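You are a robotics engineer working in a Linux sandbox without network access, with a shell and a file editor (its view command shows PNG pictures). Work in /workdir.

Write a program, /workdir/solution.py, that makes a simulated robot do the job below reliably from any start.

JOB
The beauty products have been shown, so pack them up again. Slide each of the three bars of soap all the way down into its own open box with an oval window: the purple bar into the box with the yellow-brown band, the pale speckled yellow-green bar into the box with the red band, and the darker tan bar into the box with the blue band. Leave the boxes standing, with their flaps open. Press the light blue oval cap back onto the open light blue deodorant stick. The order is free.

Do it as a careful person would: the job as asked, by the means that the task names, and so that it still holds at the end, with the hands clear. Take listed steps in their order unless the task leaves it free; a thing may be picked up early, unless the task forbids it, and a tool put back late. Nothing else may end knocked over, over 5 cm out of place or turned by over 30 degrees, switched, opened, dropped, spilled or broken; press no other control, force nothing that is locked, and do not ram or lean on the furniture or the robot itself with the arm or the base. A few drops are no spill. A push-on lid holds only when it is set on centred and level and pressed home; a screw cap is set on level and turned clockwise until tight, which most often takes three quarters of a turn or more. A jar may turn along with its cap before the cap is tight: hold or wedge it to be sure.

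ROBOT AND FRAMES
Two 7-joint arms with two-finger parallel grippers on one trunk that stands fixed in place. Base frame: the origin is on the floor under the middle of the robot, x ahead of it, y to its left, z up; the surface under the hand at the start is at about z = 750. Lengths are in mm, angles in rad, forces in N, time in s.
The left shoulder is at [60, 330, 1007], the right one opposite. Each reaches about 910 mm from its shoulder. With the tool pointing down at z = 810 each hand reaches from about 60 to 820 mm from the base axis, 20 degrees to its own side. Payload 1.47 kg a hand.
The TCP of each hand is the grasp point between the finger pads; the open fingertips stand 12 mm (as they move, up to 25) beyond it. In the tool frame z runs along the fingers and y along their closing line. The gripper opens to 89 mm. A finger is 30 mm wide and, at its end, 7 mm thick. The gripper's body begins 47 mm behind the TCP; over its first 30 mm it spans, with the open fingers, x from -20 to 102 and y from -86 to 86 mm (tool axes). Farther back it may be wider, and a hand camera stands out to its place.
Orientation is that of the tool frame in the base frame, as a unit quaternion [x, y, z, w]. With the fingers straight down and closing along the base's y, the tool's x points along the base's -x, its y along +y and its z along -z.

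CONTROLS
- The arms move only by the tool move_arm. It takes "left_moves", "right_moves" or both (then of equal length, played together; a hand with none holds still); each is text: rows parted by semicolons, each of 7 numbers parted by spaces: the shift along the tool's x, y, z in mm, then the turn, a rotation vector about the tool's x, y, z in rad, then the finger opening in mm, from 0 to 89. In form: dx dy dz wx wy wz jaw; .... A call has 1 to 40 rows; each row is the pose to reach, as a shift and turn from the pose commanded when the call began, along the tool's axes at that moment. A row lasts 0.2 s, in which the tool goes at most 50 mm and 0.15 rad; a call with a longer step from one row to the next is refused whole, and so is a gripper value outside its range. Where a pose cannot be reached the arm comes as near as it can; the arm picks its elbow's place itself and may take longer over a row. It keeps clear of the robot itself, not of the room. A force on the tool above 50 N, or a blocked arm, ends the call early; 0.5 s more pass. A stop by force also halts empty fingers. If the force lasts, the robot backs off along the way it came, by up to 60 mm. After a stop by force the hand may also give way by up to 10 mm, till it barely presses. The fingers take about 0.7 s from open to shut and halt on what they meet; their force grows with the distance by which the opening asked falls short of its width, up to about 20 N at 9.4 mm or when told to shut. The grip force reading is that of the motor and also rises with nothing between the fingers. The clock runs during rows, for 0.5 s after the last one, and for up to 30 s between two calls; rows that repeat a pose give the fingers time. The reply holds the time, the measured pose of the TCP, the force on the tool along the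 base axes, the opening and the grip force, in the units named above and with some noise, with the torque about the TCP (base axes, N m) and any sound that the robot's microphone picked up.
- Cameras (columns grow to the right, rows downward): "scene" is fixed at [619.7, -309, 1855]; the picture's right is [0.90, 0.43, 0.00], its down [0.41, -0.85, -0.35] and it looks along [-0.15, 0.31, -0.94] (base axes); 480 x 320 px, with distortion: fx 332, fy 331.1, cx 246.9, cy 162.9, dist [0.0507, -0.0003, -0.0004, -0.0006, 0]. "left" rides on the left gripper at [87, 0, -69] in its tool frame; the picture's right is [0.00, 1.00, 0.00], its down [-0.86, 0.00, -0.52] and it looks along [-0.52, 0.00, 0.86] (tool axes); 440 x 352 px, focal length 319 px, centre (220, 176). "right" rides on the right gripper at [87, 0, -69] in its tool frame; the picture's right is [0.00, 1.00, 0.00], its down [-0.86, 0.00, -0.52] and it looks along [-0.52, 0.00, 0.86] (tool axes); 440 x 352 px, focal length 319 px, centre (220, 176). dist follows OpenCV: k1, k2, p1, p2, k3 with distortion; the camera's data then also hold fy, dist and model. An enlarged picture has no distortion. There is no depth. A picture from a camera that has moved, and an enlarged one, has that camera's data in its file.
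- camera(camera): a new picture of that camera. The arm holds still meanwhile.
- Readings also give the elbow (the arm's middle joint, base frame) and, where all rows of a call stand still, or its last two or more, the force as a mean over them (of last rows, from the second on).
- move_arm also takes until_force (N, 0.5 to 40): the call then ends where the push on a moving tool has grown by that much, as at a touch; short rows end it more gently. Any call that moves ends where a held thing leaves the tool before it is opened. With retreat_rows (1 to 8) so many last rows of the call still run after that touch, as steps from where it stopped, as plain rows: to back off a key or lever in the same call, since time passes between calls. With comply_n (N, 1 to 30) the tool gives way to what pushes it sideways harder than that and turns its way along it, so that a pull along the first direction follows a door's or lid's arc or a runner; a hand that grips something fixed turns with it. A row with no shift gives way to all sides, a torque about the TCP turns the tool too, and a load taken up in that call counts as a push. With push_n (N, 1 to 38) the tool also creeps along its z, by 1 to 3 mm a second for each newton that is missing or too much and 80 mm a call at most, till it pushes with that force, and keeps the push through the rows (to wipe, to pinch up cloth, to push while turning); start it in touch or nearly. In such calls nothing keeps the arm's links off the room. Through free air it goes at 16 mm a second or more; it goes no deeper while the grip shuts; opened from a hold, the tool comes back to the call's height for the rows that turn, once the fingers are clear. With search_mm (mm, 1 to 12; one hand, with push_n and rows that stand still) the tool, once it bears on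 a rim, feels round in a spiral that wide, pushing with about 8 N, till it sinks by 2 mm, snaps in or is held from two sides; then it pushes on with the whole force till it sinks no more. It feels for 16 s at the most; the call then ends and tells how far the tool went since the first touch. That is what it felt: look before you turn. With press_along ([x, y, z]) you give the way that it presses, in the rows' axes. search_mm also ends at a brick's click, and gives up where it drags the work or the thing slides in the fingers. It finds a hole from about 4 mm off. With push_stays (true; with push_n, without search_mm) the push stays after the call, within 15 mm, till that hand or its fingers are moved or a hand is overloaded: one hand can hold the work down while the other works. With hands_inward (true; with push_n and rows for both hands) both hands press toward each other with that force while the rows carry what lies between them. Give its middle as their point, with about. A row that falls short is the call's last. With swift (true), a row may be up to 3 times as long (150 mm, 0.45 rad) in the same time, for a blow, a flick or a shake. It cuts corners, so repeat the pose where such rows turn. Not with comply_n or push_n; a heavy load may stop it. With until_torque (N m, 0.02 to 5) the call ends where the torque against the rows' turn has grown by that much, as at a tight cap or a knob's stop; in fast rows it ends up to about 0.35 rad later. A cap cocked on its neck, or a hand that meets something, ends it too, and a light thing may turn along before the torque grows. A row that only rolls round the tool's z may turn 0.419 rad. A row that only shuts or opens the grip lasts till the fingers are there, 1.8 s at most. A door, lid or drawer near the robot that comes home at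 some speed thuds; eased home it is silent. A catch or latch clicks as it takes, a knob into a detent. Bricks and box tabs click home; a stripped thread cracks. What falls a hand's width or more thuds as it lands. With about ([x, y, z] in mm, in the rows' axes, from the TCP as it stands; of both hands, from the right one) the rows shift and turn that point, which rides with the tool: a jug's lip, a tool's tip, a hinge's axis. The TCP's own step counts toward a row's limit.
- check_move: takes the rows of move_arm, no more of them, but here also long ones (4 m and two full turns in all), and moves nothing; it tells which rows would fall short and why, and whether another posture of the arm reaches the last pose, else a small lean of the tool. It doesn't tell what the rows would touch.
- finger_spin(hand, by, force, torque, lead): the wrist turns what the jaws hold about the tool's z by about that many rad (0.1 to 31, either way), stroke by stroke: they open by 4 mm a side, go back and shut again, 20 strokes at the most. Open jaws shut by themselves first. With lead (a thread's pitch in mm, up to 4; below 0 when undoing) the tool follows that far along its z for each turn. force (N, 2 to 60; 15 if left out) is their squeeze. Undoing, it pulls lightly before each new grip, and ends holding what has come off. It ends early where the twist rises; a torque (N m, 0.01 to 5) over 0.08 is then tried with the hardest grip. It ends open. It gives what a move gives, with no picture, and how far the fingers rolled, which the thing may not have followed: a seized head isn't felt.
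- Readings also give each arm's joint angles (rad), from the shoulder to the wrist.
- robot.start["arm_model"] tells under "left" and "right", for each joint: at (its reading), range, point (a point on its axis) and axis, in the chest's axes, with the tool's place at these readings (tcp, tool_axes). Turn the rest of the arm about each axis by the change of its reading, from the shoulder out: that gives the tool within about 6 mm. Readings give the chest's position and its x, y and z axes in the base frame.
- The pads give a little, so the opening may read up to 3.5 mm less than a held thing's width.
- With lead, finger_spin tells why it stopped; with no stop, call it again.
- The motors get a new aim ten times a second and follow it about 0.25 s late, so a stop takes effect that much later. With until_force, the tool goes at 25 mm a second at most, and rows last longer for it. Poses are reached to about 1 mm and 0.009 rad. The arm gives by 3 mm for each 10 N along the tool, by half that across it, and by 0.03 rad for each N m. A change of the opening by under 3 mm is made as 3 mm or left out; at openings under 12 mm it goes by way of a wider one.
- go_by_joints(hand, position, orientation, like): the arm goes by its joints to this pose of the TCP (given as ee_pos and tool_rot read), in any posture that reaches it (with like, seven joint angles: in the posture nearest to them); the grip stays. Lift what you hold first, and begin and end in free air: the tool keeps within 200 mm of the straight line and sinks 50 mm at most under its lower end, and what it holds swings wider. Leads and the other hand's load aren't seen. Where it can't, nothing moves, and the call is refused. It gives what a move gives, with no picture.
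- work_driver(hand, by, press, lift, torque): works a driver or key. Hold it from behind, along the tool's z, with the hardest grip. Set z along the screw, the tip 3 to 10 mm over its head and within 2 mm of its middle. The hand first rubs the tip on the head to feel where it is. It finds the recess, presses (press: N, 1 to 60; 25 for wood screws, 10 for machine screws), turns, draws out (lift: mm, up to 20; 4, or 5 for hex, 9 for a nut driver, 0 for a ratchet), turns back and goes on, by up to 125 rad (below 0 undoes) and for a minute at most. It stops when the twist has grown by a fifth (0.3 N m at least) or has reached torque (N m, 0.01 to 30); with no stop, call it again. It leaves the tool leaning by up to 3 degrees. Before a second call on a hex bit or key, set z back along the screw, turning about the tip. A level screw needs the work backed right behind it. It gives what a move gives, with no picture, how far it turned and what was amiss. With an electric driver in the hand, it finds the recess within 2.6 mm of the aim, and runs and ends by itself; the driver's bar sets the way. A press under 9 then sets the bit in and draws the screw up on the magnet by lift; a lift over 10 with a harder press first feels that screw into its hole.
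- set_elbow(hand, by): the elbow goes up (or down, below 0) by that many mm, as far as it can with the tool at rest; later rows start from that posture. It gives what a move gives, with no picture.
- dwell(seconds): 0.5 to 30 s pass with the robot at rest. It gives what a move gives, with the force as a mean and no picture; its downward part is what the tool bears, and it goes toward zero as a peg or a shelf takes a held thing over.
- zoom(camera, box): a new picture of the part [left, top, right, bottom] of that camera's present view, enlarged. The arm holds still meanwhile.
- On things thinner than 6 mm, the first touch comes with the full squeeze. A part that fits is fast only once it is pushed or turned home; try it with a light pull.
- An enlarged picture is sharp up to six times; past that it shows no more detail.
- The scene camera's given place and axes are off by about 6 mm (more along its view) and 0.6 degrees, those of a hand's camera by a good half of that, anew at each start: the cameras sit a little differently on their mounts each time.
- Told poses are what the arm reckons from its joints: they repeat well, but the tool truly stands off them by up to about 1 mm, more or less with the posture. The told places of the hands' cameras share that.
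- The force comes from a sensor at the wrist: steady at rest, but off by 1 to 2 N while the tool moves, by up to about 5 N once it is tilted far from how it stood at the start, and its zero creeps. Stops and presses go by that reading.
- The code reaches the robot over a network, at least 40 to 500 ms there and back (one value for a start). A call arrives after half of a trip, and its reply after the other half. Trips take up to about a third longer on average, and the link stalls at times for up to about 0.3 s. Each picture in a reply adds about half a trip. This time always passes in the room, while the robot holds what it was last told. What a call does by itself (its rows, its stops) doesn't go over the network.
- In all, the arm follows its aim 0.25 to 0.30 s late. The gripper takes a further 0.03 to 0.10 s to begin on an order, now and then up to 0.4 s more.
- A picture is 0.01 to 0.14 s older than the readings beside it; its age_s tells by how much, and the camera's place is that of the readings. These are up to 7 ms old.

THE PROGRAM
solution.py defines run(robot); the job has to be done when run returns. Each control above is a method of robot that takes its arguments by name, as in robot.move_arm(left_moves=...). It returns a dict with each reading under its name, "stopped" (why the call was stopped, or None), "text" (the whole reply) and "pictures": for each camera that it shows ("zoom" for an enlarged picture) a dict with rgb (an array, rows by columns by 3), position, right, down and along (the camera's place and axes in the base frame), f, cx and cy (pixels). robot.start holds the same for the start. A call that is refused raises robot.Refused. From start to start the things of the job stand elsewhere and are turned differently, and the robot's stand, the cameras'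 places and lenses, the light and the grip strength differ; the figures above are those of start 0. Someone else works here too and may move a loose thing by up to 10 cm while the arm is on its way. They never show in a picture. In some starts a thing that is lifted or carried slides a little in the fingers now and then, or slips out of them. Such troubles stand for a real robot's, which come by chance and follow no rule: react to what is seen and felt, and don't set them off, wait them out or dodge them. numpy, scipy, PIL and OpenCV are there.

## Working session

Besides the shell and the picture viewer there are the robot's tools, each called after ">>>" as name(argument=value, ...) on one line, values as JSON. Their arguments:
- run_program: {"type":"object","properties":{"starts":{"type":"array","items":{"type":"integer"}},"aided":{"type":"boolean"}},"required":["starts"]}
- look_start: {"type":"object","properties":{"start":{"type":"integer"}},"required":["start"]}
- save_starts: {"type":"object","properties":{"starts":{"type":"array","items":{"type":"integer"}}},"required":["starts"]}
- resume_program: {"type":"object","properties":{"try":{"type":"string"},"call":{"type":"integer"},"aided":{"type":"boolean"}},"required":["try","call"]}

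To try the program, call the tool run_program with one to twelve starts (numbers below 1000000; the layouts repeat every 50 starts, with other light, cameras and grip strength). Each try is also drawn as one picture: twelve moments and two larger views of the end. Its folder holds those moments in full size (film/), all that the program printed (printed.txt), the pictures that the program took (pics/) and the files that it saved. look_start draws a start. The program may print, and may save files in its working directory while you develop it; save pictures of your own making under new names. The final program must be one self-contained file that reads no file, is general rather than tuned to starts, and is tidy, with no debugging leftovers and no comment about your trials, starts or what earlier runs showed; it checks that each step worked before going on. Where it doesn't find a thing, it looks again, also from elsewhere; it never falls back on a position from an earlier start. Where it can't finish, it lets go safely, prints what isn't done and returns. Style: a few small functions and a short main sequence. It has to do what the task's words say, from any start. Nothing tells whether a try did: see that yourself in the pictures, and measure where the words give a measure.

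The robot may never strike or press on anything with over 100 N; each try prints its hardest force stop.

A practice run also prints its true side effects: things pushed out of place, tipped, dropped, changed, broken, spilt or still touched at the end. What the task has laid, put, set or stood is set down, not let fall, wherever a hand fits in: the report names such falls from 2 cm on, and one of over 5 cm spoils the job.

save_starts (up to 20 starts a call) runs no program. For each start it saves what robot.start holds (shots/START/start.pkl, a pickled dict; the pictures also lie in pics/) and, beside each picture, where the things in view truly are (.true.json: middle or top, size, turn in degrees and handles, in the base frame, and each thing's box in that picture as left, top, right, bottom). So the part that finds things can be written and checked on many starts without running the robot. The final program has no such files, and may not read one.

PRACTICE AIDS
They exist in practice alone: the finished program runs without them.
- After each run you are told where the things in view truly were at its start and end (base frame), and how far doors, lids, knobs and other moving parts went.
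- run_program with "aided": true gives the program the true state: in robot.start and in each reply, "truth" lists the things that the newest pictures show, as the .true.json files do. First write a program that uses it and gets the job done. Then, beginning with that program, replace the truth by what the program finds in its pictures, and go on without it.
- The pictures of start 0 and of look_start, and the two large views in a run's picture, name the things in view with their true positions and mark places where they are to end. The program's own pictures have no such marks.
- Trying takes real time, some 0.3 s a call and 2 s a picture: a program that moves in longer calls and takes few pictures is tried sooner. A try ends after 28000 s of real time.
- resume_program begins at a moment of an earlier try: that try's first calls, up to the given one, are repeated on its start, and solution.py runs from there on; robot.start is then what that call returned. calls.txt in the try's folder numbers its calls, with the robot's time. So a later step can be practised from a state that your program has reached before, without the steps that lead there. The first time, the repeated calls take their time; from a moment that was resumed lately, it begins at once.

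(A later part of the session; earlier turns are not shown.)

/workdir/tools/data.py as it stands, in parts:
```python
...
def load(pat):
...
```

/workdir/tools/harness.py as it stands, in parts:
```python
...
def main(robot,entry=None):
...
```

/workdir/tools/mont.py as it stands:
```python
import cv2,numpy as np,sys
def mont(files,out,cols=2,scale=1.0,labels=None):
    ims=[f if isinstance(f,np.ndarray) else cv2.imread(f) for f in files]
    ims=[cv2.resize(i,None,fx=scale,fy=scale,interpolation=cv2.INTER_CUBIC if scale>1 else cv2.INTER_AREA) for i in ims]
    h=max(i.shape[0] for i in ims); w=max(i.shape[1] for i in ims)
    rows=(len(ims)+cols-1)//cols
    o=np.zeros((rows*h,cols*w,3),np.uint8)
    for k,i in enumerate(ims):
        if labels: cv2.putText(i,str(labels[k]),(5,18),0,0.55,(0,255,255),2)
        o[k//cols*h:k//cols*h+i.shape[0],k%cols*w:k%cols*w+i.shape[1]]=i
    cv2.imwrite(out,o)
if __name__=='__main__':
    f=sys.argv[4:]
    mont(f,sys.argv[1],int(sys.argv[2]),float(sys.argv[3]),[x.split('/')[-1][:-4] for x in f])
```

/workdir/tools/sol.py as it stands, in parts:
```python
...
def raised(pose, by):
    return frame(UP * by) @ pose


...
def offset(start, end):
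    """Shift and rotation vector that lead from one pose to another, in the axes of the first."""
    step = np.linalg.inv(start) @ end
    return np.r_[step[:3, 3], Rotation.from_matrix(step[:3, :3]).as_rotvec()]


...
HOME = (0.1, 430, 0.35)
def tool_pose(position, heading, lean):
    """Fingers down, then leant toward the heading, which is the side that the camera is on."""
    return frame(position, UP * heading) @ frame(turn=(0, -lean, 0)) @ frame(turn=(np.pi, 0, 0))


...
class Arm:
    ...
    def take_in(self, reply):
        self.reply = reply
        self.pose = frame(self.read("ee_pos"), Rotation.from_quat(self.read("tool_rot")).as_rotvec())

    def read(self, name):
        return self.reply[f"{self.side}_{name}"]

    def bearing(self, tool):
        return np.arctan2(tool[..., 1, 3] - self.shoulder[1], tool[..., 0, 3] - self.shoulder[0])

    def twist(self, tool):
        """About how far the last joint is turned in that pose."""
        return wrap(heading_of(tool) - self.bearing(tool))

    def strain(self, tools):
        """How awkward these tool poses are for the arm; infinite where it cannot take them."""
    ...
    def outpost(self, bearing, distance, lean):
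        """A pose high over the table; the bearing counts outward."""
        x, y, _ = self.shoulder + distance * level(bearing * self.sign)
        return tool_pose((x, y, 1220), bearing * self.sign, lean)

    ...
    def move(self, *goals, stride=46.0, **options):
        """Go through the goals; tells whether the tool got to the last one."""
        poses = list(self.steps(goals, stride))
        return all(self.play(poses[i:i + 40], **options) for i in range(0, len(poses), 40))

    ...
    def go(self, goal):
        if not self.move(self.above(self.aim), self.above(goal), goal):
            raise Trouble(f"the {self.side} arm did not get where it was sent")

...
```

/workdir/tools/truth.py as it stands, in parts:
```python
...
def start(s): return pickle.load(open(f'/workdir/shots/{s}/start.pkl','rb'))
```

```bash
cd /workdir && cat src/40_arm.py src/50_scene.py
```

```text
# ---------------------------------------------------------------- an arm

OPEN = 89.0
CLEAR = TABLE + 133   # hand and load travel above this
MOUNT = frame((87, 0, -69), (0, -0.545, 0)) @ frame(turn=UP * np.pi / 2)   # the camera in the tool frame
PICTURE = np.array([440, 352])
HOME = (0.1, 430, 0.35)


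def tool_pose(position, heading, lean):
    """Fingers down, then leant toward the heading, which is the side that the camera is on."""
    return frame(position, UP * heading) @ frame(turn=(0, -lean, 0)) @ frame(turn=(np.pi, 0, 0))


def heading_of(tool):
    return np.arctan2(tool[..., 0, 1], -tool[..., 1, 1])


def fingertip(jaw):
    """How far the fingers reach beyond the TCP: they swing on links of 55 mm."""
    return np.sqrt(55 ** 2 - (jaw / 2 - 9) ** 2) - 30


def fingers(jaw):
    """The two fingers as convex parts in the tool frame."""
    end = fingertip(jaw)
    finger = np.vstack([block((-15, 15), (0, 7), [end]), block((-15, 15), (0, 12), [end - 42])]) + (0, jaw / 2, 0)
    return [finger, finger * (1, -1, 1)]


@cache
def hand(jaw):
    """Points that fill fingers, links, body, camera and wrist, in the tool frame."""
    blocks = [((-15, 15), (-jaw / 2 - 25, jaw / 2 + 25), (-47, -28)), ((-20, 20), (-jaw / 2 - 41, jaw / 2 + 41), (-77, -47)),
              ((-38, 38), (-55, 55), (-160, -65)), ((-62, -38), (-25, 25), (-122, -85)), ((38, 105), (-18, 18), (-105, -69)),
              ((-40, 40), (-40, 40), (-200, -160)), ((-121, -30), (-45, 45), (-280, -215))]
    return np.vstack([filling(finger, 7) for finger in fingers(jaw)] + [filling(block(*b), 15) for b in blocks])


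class Arm:
    def __init__(self, robot, side):
        self.robot, self.side, self.sign = robot, side, 1 if side == "left" else -1
        self.shoulder = np.array(robot.start["chest position"]) + (60, 330 * self.sign, 0)
        self.take_in(robot.start)
        self.aim, self.jaw = self.pose, OPEN
        self.other, self.parked = None, False
        self.camera_error, self.sightings = np.eye(4), []
        self.load = None   # the thing held, posed in the tool frame

    def take_in(self, reply):
        self.reply = reply
        self.pose = frame(self.read("ee_pos"), Rotation.from_quat(self.read("tool_rot")).as_rotvec())

    def read(self, name):
        return self.reply[f"{self.side}_{name}"]

    def bearing(self, tool):
        return np.arctan2(tool[..., 1, 3] - self.shoulder[1], tool[..., 0, 3] - self.shoulder[0])

    def twist(self, tool):
        """About how far the last joint is turned in that pose."""
        return wrap(heading_of(tool) - self.bearing(tool))

    def strain(self, tools):
        """How awkward these tool poses are for the arm; infinite where it cannot take them."""
        along = tools[..., :3, 2]
        flange = tools[..., :3, 3] - 247 * along
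        reach = flange - self.shoulder
        axial = (reach * along).sum(axis=-1)
        wrist = np.hypot(axial, np.linalg.norm(reach - axial[..., None] * along, axis=-1) - 76)
        twist, lean = np.abs(self.twist(tools)), np.arccos(np.clip(-along[..., 2], -1, 1))
        free = (flange[..., 0] > 170) & (np.hypot(reach[..., 0], reach[..., 1]) > 230)
        fine = free & (wrist < 645) & (twist < 2.4) & (lean < 1.1) & (np.abs(tools[..., 2, 1]) < 0.3)
        return np.where(fine, 0.05 * twist ** 2 * (1 + 3 * lean) + (np.maximum(wrist - 590, 0) / 70) ** 2, np.inf)

    def outpost(self, bearing, distance, lean):
        """A pose high over the table; the bearing counts outward."""
        x, y, _ = self.shoulder + distance * level(bearing * self.sign)
        return tool_pose((x, y, 1220), bearing * self.sign, lean)

    def above(self, tool):
        """That pose, raised till hand and load clear what stands on the table."""
        points = np.vstack([hand(self.jaw), *(self.load.parts if self.load else [])])
        return raised(tool, max(CLEAR - apply(tool, points)[:, 2].min(), 0))

    def steps(self, goals, stride):
        """Poses a row apart along the goals; the hand turns the way that keeps the wrist off its limit."""
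        start, joint = self.aim, self.read("joint angles")[6] * self.sign
        twist = joint + wrap(self.twist(start) - joint)
        for goal in goals:
            swing = self.twist(goal) - twist + wrap(self.bearing(goal) - self.bearing(start))
            shift, tilt = goal[:3, 3] - start[:3, 3], offset(frame(turn=UP * swing) @ start, goal)[3:]
            count = int(max(np.linalg.norm(shift) / stride, np.hypot(swing, np.linalg.norm(tilt)) / min(stride / 45, 0.13))) + 1
            for t in np.arange(1, count + 1) / count:
                pose = frame(turn=UP * swing * t) @ start @ frame(turn=tilt * t)
                pose[:3, 3] = start[:3, 3] + shift * t
                yield pose
            start, twist = goal, self.twist(goal)

    def play(self, poses, **options):
        jaw = 0 if self.load else self.jaw
        rows = ";".join(" ".join(f"{v:.4f}" for v in (*offset(self.aim, pose), jaw)) for pose in poses)
        self.take_in(self.robot.move_arm(**{f"{self.side}_moves": rows}, **options))
        arrived = not self.reply["stopped"] and np.linalg.norm(offset(poses[-1], self.pose)[:3]) < 8
        self.aim = poses[-1] if arrived else self.pose
        if self.load and abs(self.read("gripper_width") + 1 - self.jaw) > 5:
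            raise Dropped(self.load.name)
        return arrived

    def move(self, *goals, stride=46.0, **options):
        """Go through the goals; tells whether the tool got to the last one."""
        poses = list(self.steps(goals, stride))
        return all(self.play(poses[i:i + 40], **options) for i in range(0, len(poses), 40))

    def creep(self, *goals, **options):
        """A move that makes up for how far the tool now stands off its aim."""
        return self.move(*[self.aim @ np.linalg.inv(self.pose) @ goal for goal in goals], **options)

    def travel(self, goal):
        """Go up, across and down to the goal, with the other arm out of the way."""
        if not self.other.parked:
            self.other.parked = True
            self.other.go(self.other.outpost(*HOME))
        self.parked = False
        self.go(goal)

    def go(self, goal):
        if not self.move(self.above(self.aim), self.above(goal), goal):
            raise Trouble(f"the {self.side} arm did not get where it was sent")

    def set_jaw(self, jaw):
        self.jaw, self.load = jaw, None
        self.play([self.aim])

    def cover(self, tool=None):
        """The parts that ride in front of the camera."""
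        tool = self.pose if tool is None else tool
        return [apply(tool, part) for part in fingers(self.jaw) + (self.load.parts if self.load else [])]

    def look(self, points=None):
        """A picture from the hand's camera, enlarged round the given points."""
        if points is None:
            picture = self.robot.camera(camera=self.side)["pictures"][self.side]
        else:
            pixels = np.clip(View(self, self.pose @ MOUNT).project(points), 0, PICTURE)
            half = np.clip(((np.ptp(pixels, axis=0) / 2 + 25) / PICTURE).max(), 0.1, 0.5) * PICTURE
            middle = np.clip((pixels.min(axis=0) + pixels.max(axis=0)) / 2, half, PICTURE - half)
            box = [int(v) for v in np.r_[middle - half, middle + half].round()]
            picture = self.robot.zoom(camera=self.side, box=box)["pictures"]["zoom"]
        axes = np.column_stack([picture[key] for key in ("right", "down", "along")])
        camera = frame(picture["position"], Rotation.from_matrix(axes).as_rotvec())
        self.pose = camera @ np.linalg.inv(MOUNT)
        return View(self, camera, picture["rgb"], picture["f"], (picture["cx"], picture["cy"]))

    def calibrate(self, thing, views):
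        """Find how the camera sits on its mount: a thing must stand on the table, and in one place in all views."""
        def misfits(error):
            rows = [error / (5, 5, 5, 0.006, 0.006, 0.006)]
            for middle, sightings in self.sightings:
                poses = [told @ frame(error[:3], error[3:]) @ seen @ frame(middle) for told, seen in sightings]
                mean = np.mean(poses, axis=0)
                true = standing(*mean[:2, 3], yaw_of(mean)) @ frame(middle)
                rows += [offset(true, pose) / (0.6, 0.6, 1.0, 0.008, 0.008, 0.004) for pose in poses]
            return np.concatenate(rows)

        seen = [(view.told, np.linalg.inv(view.pose) @ fit(thing.shape, thing.pose, view, FREE).pose) for view in views]
        self.sightings.append((UP * thing.shape.size[2] * 0.7, seen))
        error = least_squares(misfits, np.zeros(6), loss="soft_l1", x_scale="jac").x
        self.camera_error = frame(error[:3], error[3:])
        DEBUG("calibrate", self.side, error * (1, 1, 1, 57, 57, 57))


# ---------------------------------------------------------------- finding the things

SWEEPS = [[(-0.8, 450, 0.45), (-0.45, 700, 0.6), (0.15, 700, 0.6), HOME],
          [(-0.4, 480, 0.1), (-0.7, 620, 0.6), (-0.15, 620, 0.75), (0.4, 560, 0.45)]]


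class Scene:
    """The things found so far, by name, and points that fill everything else on the table."""

    def __init__(self):
        self.things, self.clutter, self.sweeps = {}, np.zeros((0, 3)), 0

    def others(self, *things):
        return [thing for thing in self.things.values() if thing.name not in [t.name for t in things if t]]

    def parts(self, *but):
        return [part for thing in self.others(*but) for part in thing.parts]

    def obstacles(self, *but):
        return cKDTree(np.vstack([self.clutter] + [apply(t.pose, t.shape.points) for t in self.others(*but)]))

    def taken(self, pose, *but):
        return any(apart(pose, thing.pose) < 25 for thing in self.others(*but))


def best_vantage(arm, thing, scene, tools, liking):
    """Of some tool poses the one that shows the thing best, or None."""
    merits = liking - 0.3 * arm.strain(np.array(tools))
    for i in np.flatnonzero(np.isfinite(merits)):
        view = View(arm, tools[i] @ MOUNT).without(arm.cover(tools[i]) + scene.parts(thing, arm.load))
        merits[i] += outline(thing.shape, thing.pose, view, 6.0)[2]
    return tools[merits.argmax()] if np.isfinite(merits.max()) else None


def slant_views(arm, thing):
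    """Tool poses from which the camera looks down on the thing at a slant."""
    middle = apply(thing.pose, UP * thing.shape.size[2] / 2)
    for turn, (lean, slant) in product(np.arange(-1.6, 1.7, 0.4), [(0.05, -0.45), (0.9, 0.45), (1.05, 0.75)]):
        heading = arm.bearing(thing.pose) + turn
        tool = tool_pose((0, 0, CLEAR + 30), heading, lean)
        eye = (tool @ MOUNT)[:3, 3]
        shift = middle - eye - level(heading) * (eye[2] - middle[2]) * np.tan(slant)
        yield frame(shift * (1, 1, 0)) @ tool


def inspect(arms, thing, scene):
    """Look closely at a thing from two sides; gives the views, or none if it isn't there."""
    choices = [(arm, list(slant_views(arm, thing))) for arm in arms]
    arm, tools = max(choices, key=lambda choice: np.isfinite(choice[0].strain(np.array(choice[1]))).sum())
    views, liking = [], np.zeros(len(tools))
    for _ in range(2):
        tool = best_vantage(arm, thing, scene, tools, liking)
        if tool is None:
            return []
        arm.travel(tool)
        view = arm.look(np.vstack(thing.parts)).without(arm.cover() + scene.parts(thing))
        guess = best([fit(thing.shape, thing.pose, view, LOOSELY_ON_TABLE)] + candidates(thing.shape, view, 3))
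        found = fit(thing.shape, guess.pose, view, FREE)
        DEBUG("inspect", arm, thing, view, found)
        if found.support < 0.7 or (views and apart(thing.pose, found.pose) > 20):
            return []
        thing.pose = upright(found.pose)
        views.append(view)
        liking = 0.5 * np.abs(np.sin(0.8 * wrap(heading_of(np.array(tools)) - heading_of(tool))))
    return views


def upright(pose):
    return standing(*pose[:2, 3], yaw_of(pose))


def guesses(shape, views):
    """Poses at which a shape may stand, the best supported first."""
    fits = sorted((found for view in views for found in candidates(shape, view)), key=lambda found: -found.support)
    rated = []
    for found in fits[:20]:
        near = [view for view in views if outline(shape, found.pose, view)[2] > 0.7]
        supports = sorted((fit(shape, found.pose, view, LOOSELY_ON_TABLE).support for view in near), reverse=True)
        rated.append((np.mean((supports + [0.7, 0.0])[:2]), upright(found.pose)))
    return [pose for support, pose in sorted(rated, key=lambda item: -item[0]) if support > 0.55]


def find(arms, scene, names, views):
    """Find the named things, which are of one kind, and tell them apart by their colour."""
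    shape, found, tried = THINGS[names[0]][0], [], []
    for pose in guesses(shape, views):
        if len(found) < len(names) and not scene.taken(pose) and all(apart(pose, other) > 25 for other in tried):
            tried.append(pose)
            thing = Thing(f"thing {len(found)}", shape, pose)
            close = inspect(arms, thing, scene)
            if close and not scene.taken(thing.pose):
                scene.things[thing.name] = thing
                tints = [tint for view in close for tint in redness(shape, fit(shape, thing.pose, view, FREE).pose, view)]
                found.append((thing, close, np.median(tints or [0.0])))
    misfit = np.reshape([(tint - THINGS[name][1]) ** 2 for *_, tint in found for name in names], (-1, len(names)))
    for i, j in zip(*linear_sum_assignment(misfit)):
        thing, close, tint = found[i]
        thing = scene.things[names[j]] = Thing(names[j], THINGS[names[j]][0], scene.things.pop(thing.name).pose)
        close[0].arm.calibrate(thing, close)
        thing.pose = upright(fit(thing.shape, thing.pose, close[1]).pose)
        DEBUG("found", thing, tint, close)


def survey(arms, scene, wanted):
    """Sweep the table with both hand cameras, find the wanted things, and map the rest."""
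    views = []
    for arm in arms:
        arm.jaw = OPEN
        for post in SWEEPS[scene.sweeps % 2]:
            arm.travel(arm.outpost(*post))
            views.append(arm.look().without(arm.cover()))
    scene.sweeps += 1
    for kind in ("box", "stick", "soap", "cap"):
        names = [name for name in wanted if THINGS[name][0].kind == kind]
        if names:
            find(arms, scene, names, views)
    scene.clutter = clutter([view.without(scene.parts()) for view in views])


def look_at(arm, thing, scene):
    """A close view of the thing, without what hides it."""
    return arm.look(np.vstack(thing.parts)).without(arm.cover() + scene.parts(thing, arm.load))


def check_load(arm):
    """See how the load sits in the fingers, and take note if it has slid."""
    view = arm.look(apply(arm.pose @ arm.load.pose, np.vstack(arm.load.shape.parts)))
    pads, start = arm.pose @ frame(UP * 15), arm.pose @ arm.load.pose
    held = fit(arm.load.shape, start, view, IN_FINGERS, NARROW, pads)
    if held.support < 0.75:
        slips = [frame((x, 0, z), (0, turn, 0)) for x, z, turn in block((-10, 0, 10), (0, 8), (-0.5, -0.25, 0, 0.25, 0.5))]
        fits = [fit(arm.load.shape, pads @ slip @ np.linalg.inv(pads) @ start, view, IN_FINGERS, WIDE, pads) for slip in slips]
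        held = max([held] + fits, key=lambda found: found.support - 0.3 * abs(offset(start, found.pose)[3:]).max())
    DEBUG("held", arm, view, held)
    if held.support > 0.6 and np.abs(offset(start, held.pose) / (3, 3, 4, 0.07, 0.07, 0.07)).max() > 1:
        DEBUG("SLID")
        arm.load.pose = np.linalg.inv(arm.pose) @ held.pose


def locate(arm, thing, scene, tool):
    """Measure a thing's pose anew from near that tool pose, and follow the thing if it has been moved."""
    offsets = block((-150, -100, -50, 0, 50), (-60, 0, 60), [0])
    start = thing.pose
    for _ in range(3):
        near = arm.above(frame((thing.pose - start)[:3, 3]) @ tool)
        tools = [frame(apply(frame(turn=UP * heading_of(near)), shift)) @ near for shift in offsets]
        vantage = best_vantage(arm, thing, scene, tools, -np.linalg.norm(offsets, axis=1) / 700)
        if vantage is None:
            raise Trouble(f"the {thing.name} is out of the {arm.side} hand's reach")
        arm.travel(vantage)
        if arm.load:
            check_load(arm)
        view = look_at(arm, thing, scene)
        found = fit(thing.shape, thing.pose, view)
        DEBUG("locate", arm, thing, view, found)
        if found.support > 0.65:
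            thing.pose = upright(found.pose)
            return view
        found = best(candidates(thing.shape, arm.look().without(arm.cover() + scene.parts(thing, arm.load))))
        if found.support < 0.7:
            break
        thing.pose = upright(found.pose)
    del scene.things[thing.name]
    raise Trouble(f"the {thing.name} is not where it was")


def still_there(arm, thing, scene):
    """Check from where the hand is that a thing has not been moved, as far as it can be seen."""
    view = look_at(arm, thing, scene)
    if outline(thing.shape, thing.pose, view)[2] < 0.1:
        return True
    found = fit(thing.shape, thing.pose, view, NEARLY_FIXED, NARROW)
    DEBUG("check", arm, thing, view, found)
    return found.support > 0.45
```

```bash
cd /workdir && cat src/60_plan.py src/70_act.py; cat tools/harness.py tools/spy.py tools/ed.py tools/build.sh
```

```text
# ---------------------------------------------------------------- choosing hand and grip

Grip = namedtuple("Grip", "tool width cost")   # tool: in the thing's frame
Step = namedtuple("Step", "cost arm grip pose back")   # taking or leaving a thing at a pose; see way_in for back
RELAY = 2.0   # the cost of setting a thing down on the way, to take it anew


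@cache
def grips(shape):
    """Ways to take a thing by its top, across its thickness or across its ends."""
    found, depth = [], 18 if shape.kind == "cap" else 15
    for quarter, lean in product(range(4), np.radians([0, 15, 30, 45, 55, 62])):
        heading, ends = quarter * np.pi / 2, quarter % 2
        width = shape.size[1 - ends]
        for shift in (0,) if ends else (0, 15 - shape.size[0] / 2):
            corner = UP * (shape.size[2] - depth) + level(heading) * shift
            tool = tool_pose(corner, heading, lean) @ frame((15 * np.clip(lean / 0.3, -1, 1), 0, -fingertip(width)))
            found.append(Grip(tool, width, 0.7 * lean ** 2 + 0.6 * ends + abs(shift) / 30))
    return found


def opening(grip):
    return min(grip.width + 22, OPEN)


def way_in(tool, back):
    """The tool poses by which the hand comes down to a grip; under an overhang it comes in from so far back."""
    outside = frame(level(heading_of(tool)) * back + UP * 3) @ tool
    return [raised(outside, 30), outside, tool]


def way_home(shape, tool, seat):
    """The tool poses that bring an item to its seat. A soap dips one edge in, moves it to the wall, and levels out."""
    if shape.kind == "cap":
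        return [raised(seat, rise) @ tool for rise in (32, 0)]
    ahead = level(round(heading_of(tool) / (np.pi / 2)) * np.pi / 2)
    edge, tilt = -ahead * shape.size / 2, np.cross(ahead, UP) * (0.14 if abs(ahead[0]) > 0.5 else 0.28)
    rim = raised(seat, RIM - seat[2, 3])
    poses = [turned(rim @ frame(ahead * forward + UP * rise), tilt * tipped, edge) @ tool
             for forward, rise, tipped in [(3, 7, 1), (3, -4.5, 1), (-1.8, -5, 1), (-2.3, -6, 0), (0, -12, 0)]]
    lowest = apply(poses[-1], np.vstack(fingers(25 if abs(ahead[0]) > 0.5 else 80)))[:, 2].min()
    return poses + [raised(poses[-1], RIM + 4 - lowest)]


def effort(arm, item, grip, way, obstacles):
    """The cost of going along these tool poses, and up from the first: strain, and nearness to anything."""
    cost = arm.strain(np.array([way[-1], raised(way[-1], CLEAR + 65 - way[-1][2, 3])])).max()
    if cost == np.inf:
        return cost
    points = np.vstack([hand(opening(grip)), apply(np.linalg.inv(grip.tool), item.shape.points)])
    swept = np.vstack([apply(pose, points) for pose in [*way, raised(way[0], 30), raised(way[0], 60)]])
    gaps = obstacles.query(swept[swept[:, 2] < CLEAR + 5], distance_upper_bound=15)[0]
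    return cost + (15 - gaps.min(initial=15)) ** 2 / 25 + 0.02 * (gaps < 5).sum()


def cheapest(steps):
    return min(steps, key=lambda step: step.cost)


def on_table(arm, item, grip, pose, obstacles):
    """The best way to take or leave an item that stands at that pose."""
    steps = []
    for back in (0, -35, 35):
        cost = effort(arm, item, grip, way_in(pose @ grip.tool, back), obstacles) + abs(back) / 100
        steps.append(Step(cost + grip.cost / 2, arm, grip, pose, back))
        if not 0.5 < cost < np.inf:
            break
    return cheapest(steps)


def at_target(arm, item, grip, target, obstacles):
    """The better way round to bring an item home; the step's pose is in the target's frame."""
    seats = [frame(UP * SEAT[target.shape.kind], UP * turn) for turn in (0, np.pi)]
    costs = [effort(arm, item, grip, way_home(item.shape, grip.tool, target.pose @ seat), obstacles) for seat in seats]
    return Step(min(costs) + grip.cost / 2, arm, grip, seats[np.argmin(costs)], 0)


def free_spots(scene, obstacles, count=8):
    """Poses at open places on the cloth among the things, for setting one down."""
    spots = GRID[::12, ::12].reshape(-1, 3)
    spots = spots[scene.field.find_simplex(spots[:, :2]) >= 0]
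    room = np.minimum(obstacles.query(spots + UP * 10)[0], obstacles.query(spots + UP * 60)[0])
    merit = np.minimum(room, 90) - 0.1 * np.hypot(spots[:, 0] - 450, spots[:, 1])
    spots = [spots[i] for i in np.argsort(-merit) if room[i] > 55][:count]
    return [frame(spot, UP * yaw) for spot, yaw in product(spots, np.arange(8) * np.pi / 4)]


Plan = namedtuple("Plan", "cost item take leave target")   # without a target the item is left on the table


def plan_job(arms, scene, item, target):
    """The next carry that brings an item home: there at once, or to a place where it can be taken anew."""
    around, beside = scene.obstacles(item), scene.obstacles(item, target)
    holds = list(product(arms, grips(item.shape)))
    takes = [on_table(arm, item, grip, item.pose, around) for arm, grip in holds]
    gives = [at_target(arm, item, grip, target, beside) for arm, grip in holds]
    plans = [Plan(take.cost + give.cost, item, take, give, target) for take, give in zip(takes, gives)]
    take, give = cheapest(takes), cheapest(gives)
    if take.cost + RELAY + give.cost < cheapest(plans).cost:
        for pose in free_spots(scene, around):
            leave = cheapest(on_table(take.arm, item, take.grip, pose @ frame(turn=UP * turn), around) for turn in (0, np.pi))
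            again = on_table(give.arm, item, give.grip, pose, around)
            plans.append(Plan(take.cost + leave.cost + RELAY / 2 + again.cost + give.cost, item, take, leave, None))
    return cheapest(plans)


# ---------------------------------------------------------------- handling

TOUCH = 4.0   # N


def pick(item, step, scene):
    arm, grip = step.arm, step.grip
    arm.jaw = opening(grip)
    if not arm.sightings and (views := inspect([arm], item, scene)):
        arm.calibrate(item, views)
    locate(arm, item, scene, item.pose @ grip.tool)
    high, outside, tool = way_in(item.pose @ grip.tool, step.back)
    if np.abs(offset(step.pose, item.pose) / (12, 12, 12, 0.15, 0.15, 0.15)).max() > 1:
        raise Trouble(f"the {item.name} has been moved")
    arm.travel(high)
    if not still_there(arm, item, scene):
        raise Trouble(f"the {item.name} has been moved")
    if not arm.creep(outside, tool, stride=4, until_force=TOUCH + 1):
        arm.move(outside, high, stride=10)
        raise Trouble(f"the fingers met something on their way to the {item.name}")
    arm.set_jaw(0)
    if abs(arm.read("gripper_width") + 1 - grip.width) > 4:
        arm.set_jaw(opening(grip))
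        arm.move(outside, high, stride=10)
        raise Trouble(f"the fingers missed the {item.name}")
    error = offset(tool, arm.pose) * (1, 0, 1, 0, 1, 0)
    arm.jaw, arm.load = grip.width, Thing(item.name, item.shape, np.linalg.inv(grip.tool @ frame(error[:3], error[3:])))
    arm.move(outside, high, stride=12)


def holding(arm, pose):
    """The tool pose that puts the load at that pose."""
    return pose @ np.linalg.inv(arm.load.pose)


def set_down(step, scene):
    """Lower the load at the step's pose until the table bears it."""
    arm = step.arm
    arm.travel(way_in(holding(arm, step.pose), step.back)[0])
    check_load(arm)
    high, outside, tool = way_in(holding(arm, step.pose), step.back)
    arm.creep(high, raised(outside, 3), raised(tool, 6), stride=8)
    if arm.move(raised(arm.aim, -14), stride=1, until_force=TOUCH):
        DEBUG("no touch")
    scene.things[arm.load.name].pose = step.pose
    arm.set_jaw(opening(step.grip))
    arm.move(raised(outside, 3), high, stride=10)


def bring_home(step, target, scene):
    """Lower the load into the box or over the stick, as far as the fingers may go."""
    def way():
        return way_home(arm.load.shape, np.linalg.inv(arm.load.pose), target.pose @ step.pose)

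    arm = step.arm
    for _ in range(3):
        locate(arm, target, scene, way()[-1])
        if arm.strain(way()[-1]) == np.inf:
            raise Trouble(f"the {target.name} is out of the {arm.side} hand's reach")
        arm.travel(way()[0])
        check_load(arm)
        if not still_there(arm, target, scene):
            continue
        if abs(offset(step.grip.tool, np.linalg.inv(arm.load.pose))[4]) > 0.2:
            raise Trouble(f"the {arm.load.name} has turned in the fingers")
        arm.creep(*way(), stride=1.4, until_force=TOUCH)
        short = arm.pose[2, 3] - way()[-1][2, 3]
        DEBUG("inside", short, arm.reply)
        if short < 7:
            return
        print(f"the {arm.load.name} caught on the {target.name}")
        arm.move(raised(arm.aim, short + 5), stride=5)
    raise Trouble(f"the {arm.load.name} would not go to the {target.name}")


def press(arm, depth, force):
    """Push straight down; tells whether something snapped in."""
    heard = [arm.reply.get("heard")]
    arm.move(raised(arm.aim, -depth), stride=1.0, until_force=force)
    DEBUG("press", arm.reply)
    return any(heard + [arm.reply.get("heard")])


def rise_over_seat(plan, scene):
    """How far the item stands above its seat, by a picture; None if it isn't seen there."""
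    arm, item, target = plan.leave.arm, plan.item, plan.target
    view = locate(arm, target, scene, target.pose @ plan.leave.pose @ plan.leave.grip.tool)
    seat = target.pose @ plan.leave.pose
    DEBUG("pic", "home", view, [(item.shape, seat)])
    return 0


def carry_out(plan, scene):
    """Do one carry; tells whether the item is home after it."""
    arm = plan.take.arm
    pick(plan.item, plan.take, scene)
    if plan.target is None:
        set_down(plan.leave, scene)
        return False
    try:
        bring_home(plan.leave, plan.target, scene)
    except Dropped:
        raise
    except Trouble:
        set_down(plan.take, scene)
        raise
    if plan.item.shape.kind == "cap":
        press(arm, 14, 15)
    del scene.things[plan.item.name]
    arm.set_jaw(min(arm.jaw + 8, OPEN))
    arm.move(raised(arm.aim, 25), stride=10)
    arm.jaw = OPEN
    return rise_over_seat(plan, scene) == 0


def run(robot):
    arms = left, right = Arm(robot, "left"), Arm(robot, "right")
    left.other, right.other = right, left
    scene, todo, troubles = Scene(), dict(JOBS), 0
    while todo and troubles < 4:
        try:
            wanted = [name for pair in todo.items() for name in pair if name not in scene.things]
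            if wanted and scene.sweeps < 2:
                survey(arms, scene, wanted)
                if scene.sweeps == 1:
                    scene.field = Delaunay([thing.pose[:2, 3] for thing in scene.things.values()])
                continue
            plans = [plan_job(arms, scene, scene.things[item], scene.things[target])
                     for item, target in todo.items() if item in scene.things and target in scene.things]
            if not plans or cheapest(plans).cost == np.inf:
                break
            plan = cheapest(plans)
            DEBUG("plan", plan, scene)
            if carry_out(plan, scene):
                del todo[plan.item.name]
        except Dropped as dropped:
            troubles += 1
            print(f"the {dropped} slipped out of the fingers")
            del scene.things[str(dropped)]
            plan.take.arm.set_jaw(OPEN)
        except Trouble as trouble:
            troubles += 1
            print(trouble)
    for arm in arms:
        arm.go(arm.outpost(*HOME))
    for item, target in todo.items():
        print(f"not done: the {item} is not home at the {target}")
"""Dev harness: runs tools/sol.py with a spy and a DEBUG hook that writes dbg.txt and pictures."""
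import sys,time,traceback; sys.path.insert(0,'/workdir/tools')
import pickle,numpy as np,cv2
import sol
from sol import *
from spy import Spy
from data import draw
from mont import mont
np.set_printoptions(precision=2,suppress=True,linewidth=160)
TN={'purple soap':'lavender soap','speckled soap':'mint soap','tan soap':'oatmeal soap','cap':'deodorant cap','yellow-brown box':'lavender soap box','red box':'mint soap box','blue box':'oatmeal soap box','stick':'deodorant stick'}
def xyz(p): return '(%.1f %.1f %.1f | %.1f tilt %.1f)'%(*p[:3,3],np.degrees(yaw_of(p)),np.degrees(np.arccos(min(1,p[2,2]))))
def describe(p):
    g=p.take.grip; t=g.tool
    return f"{p.item.name[:3]}:{p.take.arm.side[0]}{'E' if g.width>40 else 'T'}{np.degrees(np.arcsin(t[2,0])):.0f}{'b' if p.take.back else ''}{'' if p.target else '>%d,%d'%tuple(p.leave.pose[:2,3])}({p.take.cost:.1f}+{p.leave.cost:.1f})"
def main(robot,entry=None):
    spy=Spy(robot); f=open('dbg.txt','w'); ims=[]; t0=time.process_time()
    def vs(shape,pose):
        c=apply(pose,UP*shape.size[2]/2); best=None
        for n,t in spy.truth.items():
            if n in TN.values():
                d=np.linalg.norm(c-t['centre'])
                if best is None or d<best[0]: best=(d,n,c-t['centre'],(np.degrees(yaw_of(pose))-t['yaw']+90)%180-90,t['tilt'])
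        return '' if best is None else ' vs %s %s dyaw %.1f tilt %d'%(best[1],np.round(best[2],1),best[3],best[4])
    def pic(label,view,items):
        im=draw(view,items); ims.append(im); cv2.putText(im,'%d %s'%(spy.n,label),(5,18),0,0.55,(0,255,255),2); cv2.imwrite('d%03d_%s.jpg'%(spy.n,label.split()[0]),im)
    def D(what,*a):
        def p(*x): print(spy.n,'t%.0f cpu%.0f'%(next(r['clock'] for _,_,r in spy.log[::-1] if 'clock' in r),time.process_time()-t0),what,*x,file=f,flush=True)
        if what=='calibrate': p(*a)
        elif what=='found': p(a[0].name,'%.2f'%a[1],vs(a[0].shape,a[0].pose))
        elif what=='held':
            arm,view,held=a; p('%.2f'%held.support,offset(arm.pose@arm.load.pose,held.pose)*(1,1,1,57,57,57),xyz(held.pose),vs(arm.load.shape,held.pose)); pic('held',view,[(arm.load.shape,held.pose)])
        elif what in('locate','check','inspect'):
            arm,thing,view,found=a; p(arm.side[0],thing.name,'%.2f'%found.support,'seen %.2f'%outline(thing.shape,found.pose,view)[2],offset(thing.pose,found.pose)*(1,1,1,57,57,57),vs(thing.shape,found.pose)); pic(what,view,[(thing.shape,found.pose)])
        elif what=='error': p(a[0]*(1,1,1,57,57,57))
        elif what in('inside','press'):
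            r=a[-1]; p(*a[:-1],{k:v for k,v in r.items() if k in('stopped','heard') or 'contact' in k})
        elif what=='plan':
            p(describe(a[0])); print(spy.n,describe(a[0])); pickle.dump((a[1].clutter,{n:t.pose for n,t in a[1].things.items()}),open('scene%03d.pkl'%spy.n,'wb'))
        elif what=='pic': pic(a[0],a[1],a[2]); p(a[0])
        else: p(*a)
    sol.DEBUG=D
    try: (entry or sol.run)(spy)
    except Exception: print(traceback.format_exc()[-900:])
    finally: spy.save(); print('calls',spy.n,'cpu %.0f'%(time.process_time()-t0))
"""Dev wrapper: logs every call into log.txt / log.pkl."""
import pickle,numpy as np
class Spy:
    def __init__(s,robot):
        s.robot=robot; s.start=robot.start; s.Refused=robot.Refused; s.f=open('log.txt','w'); s.n=0; s.log=[('start',{},robot.start)]; s.truth={}
        s.note(robot.start)
    def note(s,r):
        for t in r.get('truth',[]):
            if 'centre' in t: s.truth[t['name']]=t
    def __getattr__(s,name):
        def call(**kw):
            r=getattr(s.robot,name)(**kw); s.n+=1; s.log.append((name,kw,r)); s.note(r)
            side='left' if 'left_moves' in kw else 'right'
            a={k:(v if 'moves' not in k else '%d rows'%(v.count(';')+1)) for k,v in kw.items()}
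            x={k:v for k,v in r.items() if k not in s.start and 'joints allow' not in k}
            b=[r.get(side+k) for k in ('_ee_pos','_contact_force','_gripper_width','_joint angles')] if name=='move_arm' else ''
            print(s.n,r.get('clock'),name,a,b,r.get('stopped') or '',x or '',file=s.f,flush=True)
            return r
        return call
    def save(s): pickle.dump(s.log,open('log.pkl','wb'))
def sub(path,a,b,count=1):
    s=open(path).read(); assert a in s,(path,a); open(path,'w').write(s.replace(a,b,count))
def between(path,a,b,new):
    s=open(path).read(); i=s.index(a); j=s.index(b,i) if b else len(s); open(path,'w').write(s[:i]+new+s[j:])
H,S,V,A,C,P,X=['/workdir/src/'+n for n in ('10_head.py','20_shapes.py','30_vision.py','40_arm.py','50_scene.py','60_plan.py','70_act.py')]
cd /workdir; cat src/[0-9]*.py > tools/sol.py
```

View /workdir/start0/pics/000_scene.png

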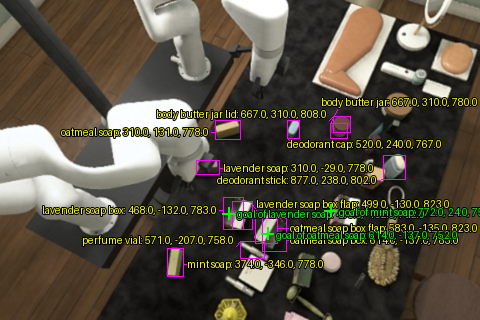

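```bash
cd /workdir && for s in 212 235; do echo == $s; grep -n -B3 "left the tool" runs/015_start$s/log.txt | cut -c1-190; grep -E "SLID|held" runs/015_start$s/dbg.txt | cut -c1-170 | head -14; done; python - <<'E'
import pickle
s=pickle.load(open('shots/0/start.pkl','rb'))
for side in ('left','right'):
    m=s['arm_model'][side]
    print(side, m if not isinstance(m,dict) else {k:v for k,v in m.items() if k!='joints'})
    if isinstance(m,dict) and 'joints' in m:
        for j in m['joints']: print(j)
E
```

```text
== 212
98-98 232.9 move_arm {'left_moves': '9 rows', 'until_force': 5.0} [[291.2, -11.5, 815.8], [0.5, 0.1, 0.3], 46.7, [-0.862, -0.284, 1.85, 2.428, 0.45, 0.684, 0.29]]  
99-99 234.3 move_arm {'left_moves': '1 rows'} [[291.1, -11.7, 816.0], [-0.1, -0.4, 0.9], 25.0, [-0.86, -0.283, 1.848, 2.428, 0.449, 0.682, 0.29]]  {'left_mean force': [0.09, -0.17, 0.54], 'r
100-100 235.9 move_arm {'left_moves': '4 rows'} [[290.6, -10.7, 848.4], [-0.3, 0.2, -1.0], 25.0, [-0.578, -0.211, 1.552, 2.414, 0.305, 0.759, 0.394]]  
101:101 237.8 move_arm {'left_moves': '13 rows'} [[365.2, 12.2, 948.8], [0.3, 0.3, -0.1], 0.0, [-0.335, -0.168, 1.098, 2.175, 0.171, 1.051, 0.068]] stopped in row 6 (left hand): the held thi
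--
189-189 405.2 move_arm {'left_moves': '9 rows', 'until_force': 5.0} [[359.1, 2.2, 788.9], [0.8, 0.2, -0.3], 78.4, [-2.241, -0.899, 2.569, 2.44, -1.033, -1.51, 0.145]]  
190-190 407.1 move_arm {'left_moves': '1 rows'} [[359.0, 2.2, 788.9], [1.0, 0.4, -0.2], 57.0, [-2.241, -0.899, 2.569, 2.44, -1.033, -1.508, 0.145]]  {'left_mean force': [0.89, 0.39, -0.23], 
191-191 408.6 move_arm {'left_moves': '4 rows'} [[359.0, 1.9, 821.3], [0.7, 0.6, -0.2], 57.0, [-2.197, -0.789, 2.501, 2.482, -1.091, -1.473, 0.202]]  
192:192 411.1 move_arm {'left_moves': '17 rows'} [[541.2, 134.8, 921.2], [0.8, 0.0, 0.1], 0.0, [-2.557, -0.764, 2.307, 1.991, -1.384, -1.499, 0.679]] stopped in row 9 (left hand): the held t
63 t165 cpu34 held 0.91 [-0.7  -0.08 -5.26  0.    0.35 -0.1 ] (481.7 -173.8 878.3 | 145.0 tilt 0.3)  vs mint soap [-0.4  0.2 -0.8] dyaw -0.0 tilt 0
63 t165 cpu34 SLID
66 t168 cpu34 held 0.95 [ 0.13  0.01 -0.17  0.   -0.03 -0.09] (516.9 -126.0 829.8 | 144.8 tilt 8.2)  vs mint soap [-0.4  0.2 -1.6] dyaw -0.2 tilt 8
82 t201 cpu37 held 0.94 [ 0.74  0.09 -1.32 -0.01  0.7  -0.09] (633.7 -181.9 881.4 | -7.5 tilt 0.5)  vs lavender soap [-0.1  0.1 -0.7] dyaw -0.5 tilt 0
85 t204 cpu37 held 0.98 [ 0.75  0.09 -1.38  0.01  0.45 -0.16] (692.9 -129.6 828.5 | -7.7 tilt 7.7)  vs lavender soap [ 0.1  0.8 -0.8] dyaw 0.3 tilt 8
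133 t300 cpu45 held 0.94 [ 0.4  -0.75 -0.49  0.12 -0.4  -0.12] (611.8 87.1 882.3 | 97.1 tilt 0.5)  vs oatmeal soap [ 1.8  0.9 -1.8] dyaw 0.1 tilt 1
136 t302 cpu45 held 0.89 [ 0.27 -0.89 -0.84  0.05  0.18  0.02] (672.9 95.7 827.7 | 97.2 tilt 8.1)  vs oatmeal soap [ 1.3  0.6 -1.7] dyaw 0.2 tilt 8
152 t334 cpu47 held 0.90 [ 0.72 -0.81 -1.67  0.   -1.17 -0.01] (359.0 -10.9 781.4 | 179.8 tilt 1.0)  vs deodorant cap [-0.7  1.1 -3.1] dyaw -0.2 tilt 0
166 t363 cpu47 held 0.93 [-0.85  1.01 -0.79  0.34  0.01 -0.01] (360.1 -12.2 782.9 | 179.9 tilt 0.4)  vs deodorant cap [ 1.2 -1.  -1.6] dyaw -0.1 tilt 0
180 t389 cpu48 held 0.61 [-1.07  0.25 -6.87 -1.02  0.02  0.02] (360.5 -11.7 775.4 | -180.0 tilt 0.7)  vs deodorant cap [ 1.5 -2.9 -8.1] dyaw -5.0 tilt 1
180 t389 cpu48 SLID
== 235
60-60 140.8 move_arm {'left_moves': '9 rows', 'until_force': 5.0} [[800.4, 336.2, 820.1], [0.4, 0.2, 0.1], 46.7, [0.513, 0.986, -0.747, 1.41, 1.175, 0.621, -0.862]]  
61-61 142.0 move_arm {'left_moves': '1 rows'} [[800.5, 336.3, 820.4], [0.2, 0.7, 0.2], 24.9, [0.513, 0.986, -0.747, 1.412, 1.175, 0.621, -0.862]]  {'left_mean force': [0.24, 0.5, 0.22], 'rig
62-62 143.4 move_arm {'left_moves': '4 rows'} [[800.1, 336.0, 853.1], [0.5, 0.3, -0.7], 24.9, [0.529, 0.93, -0.775, 1.421, 1.127, 0.658, -0.829]]  
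63:63 145.3 move_arm {'left_moves': '14 rows'} [[782.9, 351.2, 953.4], [0.2, 0.0, -0.1], 0.0, [0.527, 0.749, -0.853, 1.424, 1.002, 0.855, -0.902]] stopped in row 5 (left hand): the held thin
--
128-128 None zoom {'camera': 'left', 'box': [86, 127, 367, 352]}   {'1.56 times; it has an f, cx and cy of its own': ''}
129-129 None zoom {'camera': 'left', 'box': [66, 144, 326, 352]}   {'1.69 times; it has an f, cx and cy of its own': ''}
130-130 253.3 move_arm {'left_moves': '40 rows', 'until_force': 4.0} [[612.9, 450.6, 899.1], [0.4, 1.3, 1.4], 24.9, [2.513, -0.468, -2.391, 1.861, -1.112, 1.208, 2.107]] stopped in row 17 (l
131:131 255.0 move_arm {'left_moves': '11 rows'} [[612.8, 451.2, 928.0], [0.0, 0.2, 0.5], 0.0, [2.482, -0.426, -2.353, 1.838, -1.061, 1.237, 2.044]] stopped in row 7 (left hand): the held th
109 t228 cpu37 held 0.98 [ 0.61 -0.24 -0.36  0.04 -0.2   0.11] (666.9 404.0 881.7 | -96.3 tilt 0.2)  vs oatmeal soap [ 0.  -0.1 -1.4] dyaw -0.3 tilt 0
112 t230 cpu37 held 0.78 [-0.66 -0.29 -5.74 -0.02  0.03 -0.05] (614.3 464.6 823.1 | -96.1 tilt 8.0)  vs oatmeal soap [-0.   0.7 -0.3] dyaw -0.1 tilt 10
112 t230 cpu37 SLID
117 t238 cpu37 held 0.92 [ 1.11  0.02 -3.12  0.01  1.04  0.02] (667.3 404.1 880.0 | -96.1 tilt 1.6)  vs oatmeal soap [-0.9  0.4 -0.1] dyaw -0.1 tilt 3
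120 t240 cpu37 held 0.87 [-0.36  0.01 -3.45 -0.   -0.02 -0.01] (613.3 464.0 825.7 | -96.1 tilt 8.1)  vs oatmeal soap [-0.3  2.1  0.3] dyaw -0.1 tilt 10
125 t247 cpu38 held 0.92 [ 4.38  0.04 -2.91  0.02 -1.51  0.04] (667.1 400.1 879.8 | -96.1 tilt 1.5)  vs oatmeal soap [-0.8  0.9 -0.3] dyaw -0.1 tilt 4
125 t247 cpu38 SLID
128 t249 cpu38 held 0.93 [-1.42 -0.06  0.2   0.03  1.16  0.09] (613.6 463.4 828.6 | -96.1 tilt 9.3)  vs oatmeal soap [-0.8  2.   1.2] dyaw -0.1 tilt 6
141 t278 cpu40 held 0.97 [ 0.86 -0.2  -1.95 -0.    0.37  0.01] (306.1 210.5 880.5 | -97.6 tilt 0.5)  vs deodorant cap [-0.8 -0.6 -3. ] dyaw -0.6 tilt 0
144 t280 cpu40 held 0.93 [ 0.95 -0.21 -2.01 -0.    0.39  0.01] (245.8 217.9 858.2 | -97.1 tilt 0.4)  vs deodorant cap [-1.2 -1.2 -3.3] dyaw -0.1 tilt 0
149 t286 cpu40 held 0.96 [ 0.86 -0.2  -1.92 -0.    0.34  0.01] (305.9 210.9 880.8 | -97.1 tilt 0.5)  vs deodorant cap [-1.  -1.2 -2.7] dyaw -0.1 tilt 0
152 t288 cpu40 held 0.89 [ 1.06 -0.2  -2.05 -0.    0.31  0.01] (245.4 217.6 858.3 | -97.1 tilt 0.4)  vs deodorant cap [-0.6 -1.5 -3.2] dyaw -0.1 tilt 0
157 t294 cpu41 held 0.97 [ 0.87 -0.2  -1.91 -0.    0.38  0.01] (306.0 210.2 880.3 | -97.0 tilt 0.4)  vs deodorant cap [-1.  -0.9 -3.2] dyaw -0.0 tilt 0
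160 t296 cpu41 held 0.90 [ 1.05 -0.2  -2.04 -0.    0.29  0.01] (246.8 217.2 858.3 | -97.0 tilt 0.5)  vs deodorant cap [-1.2 -1.  -3.2] dyaw -0.0 tilt 0
left {'at': [0.66253, -0.37891, -0.28274, 2.20767, -0.10716, 1.29992, -2.71399], 'range': [[-3.05433, 3.05433], [-2.02458, 2.05949], [-3.05433, 3.05433], [-0.05236, 3.15905], [-3.05433, 3.05433], [-1.65806, 3.10669], [-3.05433, 3.05433]], 'point': [[60.0, 330.0, 0.0], [60.0, 330.0, 0.0], [-25.5, 396.7, 272.2], [20.5, 379.4, 290.9], [343.0, 241.6, 273.7], [343.0, 241.6, 273.7], [412.2, 210.0, 176.8]], 'axis': [[0.0, 0.0, -1.0], [0.6152, 0.7884, 0.0], [0.2917, -0.2276, -0.9291], [0.3863, 0.9166, -0.1032], [-0.877, 0.3997, 0.2668], [0.4147, 0.91, -0.0001], [-0.0007, 0.0004, 1.0]], 'slides': [False, False, False, False, False, False, False], 'tcp': [412.3, 209.9, 27.0], 'tool_axes': [[-1.0, 0.0, -0.0007], [0.0, 1.0, -0.0004], [0.0007, -0.0004, -1.0]]}
right {'at': [1.09153, -0.37891, -0.40753, 2.09544, -0.14888, 1.39766, -2.40576], 'range': [[-3.05433, 3.05433], [-2.02458, 2.05949], [-3.05433, 3.05433], [-0.05236, 3.15905], [-3.05433, 3.05433], [-1.65806, 3.10669], [-3.05433, 3.05433]], 'point': [[60.0, -330.0, 0.0], [60.0, -330.0, 0.0], [10.0, -426.2, 272.2], [49.1, -396.0, 290.0], [316.7, -169.2, 306.8], [316.7, -169.2, 306.8], [373.1, -118.1, 209.9]], 'axis': [[0.0, 0.0, 1.0], [-0.8874, 0.4611, 0.0], [-0.1706, -0.3283, 0.9291], [-0.645, 0.75, 0.1466], [0.7302, 0.6614, -0.1714], [-0.6713, 0.7412, 0.0004], [0.0004, 0.0009, -1.0]], 'slides': [False, False, False, False, False, False, False], 'tcp': [373.1, -118.0, 60.1], 'tool_axes': [[-1.0, -0.0002, -0.0004], [-0.0002, 1.0, 0.0009], [0.0004, 0.0009, -1.0]]}
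```

```bash
cd /workdir && cat solution.py; cat > tools/exp1.py <<'E'
import sys; sys.path.insert(0,'/workdir/tools')
import harness, sol
from sol import *
def entry(robot):
    L,R=Arm(robot,'left'),Arm(robot,'right'); L.other,R.other=R,L
    R.go(R.outpost(*HOME))
    f=open('out.txt','w')
    def J(arm,goal):
        t0=arm.reply['clock']
        like=[-arm.sign*arm.bearing(goal),0.3,0,1.5,0,1.0,arm.sign*arm.twist(goal)]
        try:
            r=robot.go_by_joints(hand=arm.side,position=[float(v) for v in goal[:3,3]],orientation=[float(v) for v in Rotation.from_matrix(goal[:3,:3]).as_quat()],like=[float(v) for v in like])
            arm.take_in(r); arm.aim=goal
            print('J %.1fs'%(r['clock']-t0),np.round(offset(goal,arm.pose)*(1,1,1,57,57,57),1),np.round(arm.read('joint angles'),1),'elb',arm.read('elbow')[2],r['stopped'] or '',file=f,flush=True)
            return True
        except robot.Refused as e:
            print('J refused',str(e)[:200],file=f,flush=True); return False
    def M(arm,goal):
        t0=arm.reply['clock']; ok=arm.move(goal)
        print('  M %.1fs'%(arm.reply['clock']-t0),ok,np.round(offset(goal,arm.pose)[:3],1),np.round(arm.read('joint angles'),1),'elb',arm.read('elbow')[2],file=f,flush=True)
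    for x,y,tw,lean in [(500,200,0,0),(300,-10,0.8,0),(780,330,-0.6,0.8),(300,210,-2.0,0.0),(620,460,1.5,0.5),(400,0,1.2,0.9),(360,0,-1.5,0.26),(650,100,2.2,0),(650,100,-2.2,0),(850,250,0,1.05),(450,150,0,1.05),(500,100,0.3,-0.6),(250,240,0,0)]:
        g=tool_pose((x,y,1000),0,0); g=tool_pose((x,y,1000),L.bearing(g)+tw,lean)
        print('goal',x,y,tw,lean,'strain %.2f'%L.strain(g),file=f)
        if not J(L,g): M(L,g)
        M(L,raised(g,-70)); M(L,g)
    print(L.reply['text'][:100],file=f)
def run(robot): harness.main(robot,entry)
E
cat > solution.py <<'E'
import sys; sys.path.insert(0,'/workdir/tools')
import exp1
def run(robot): exp1.run(robot)
E
sh tools/build.sh
```

```text
import sys; sys.path.insert(0,'/workdir/tools')
import harness
def run(robot): harness.main(robot)
```

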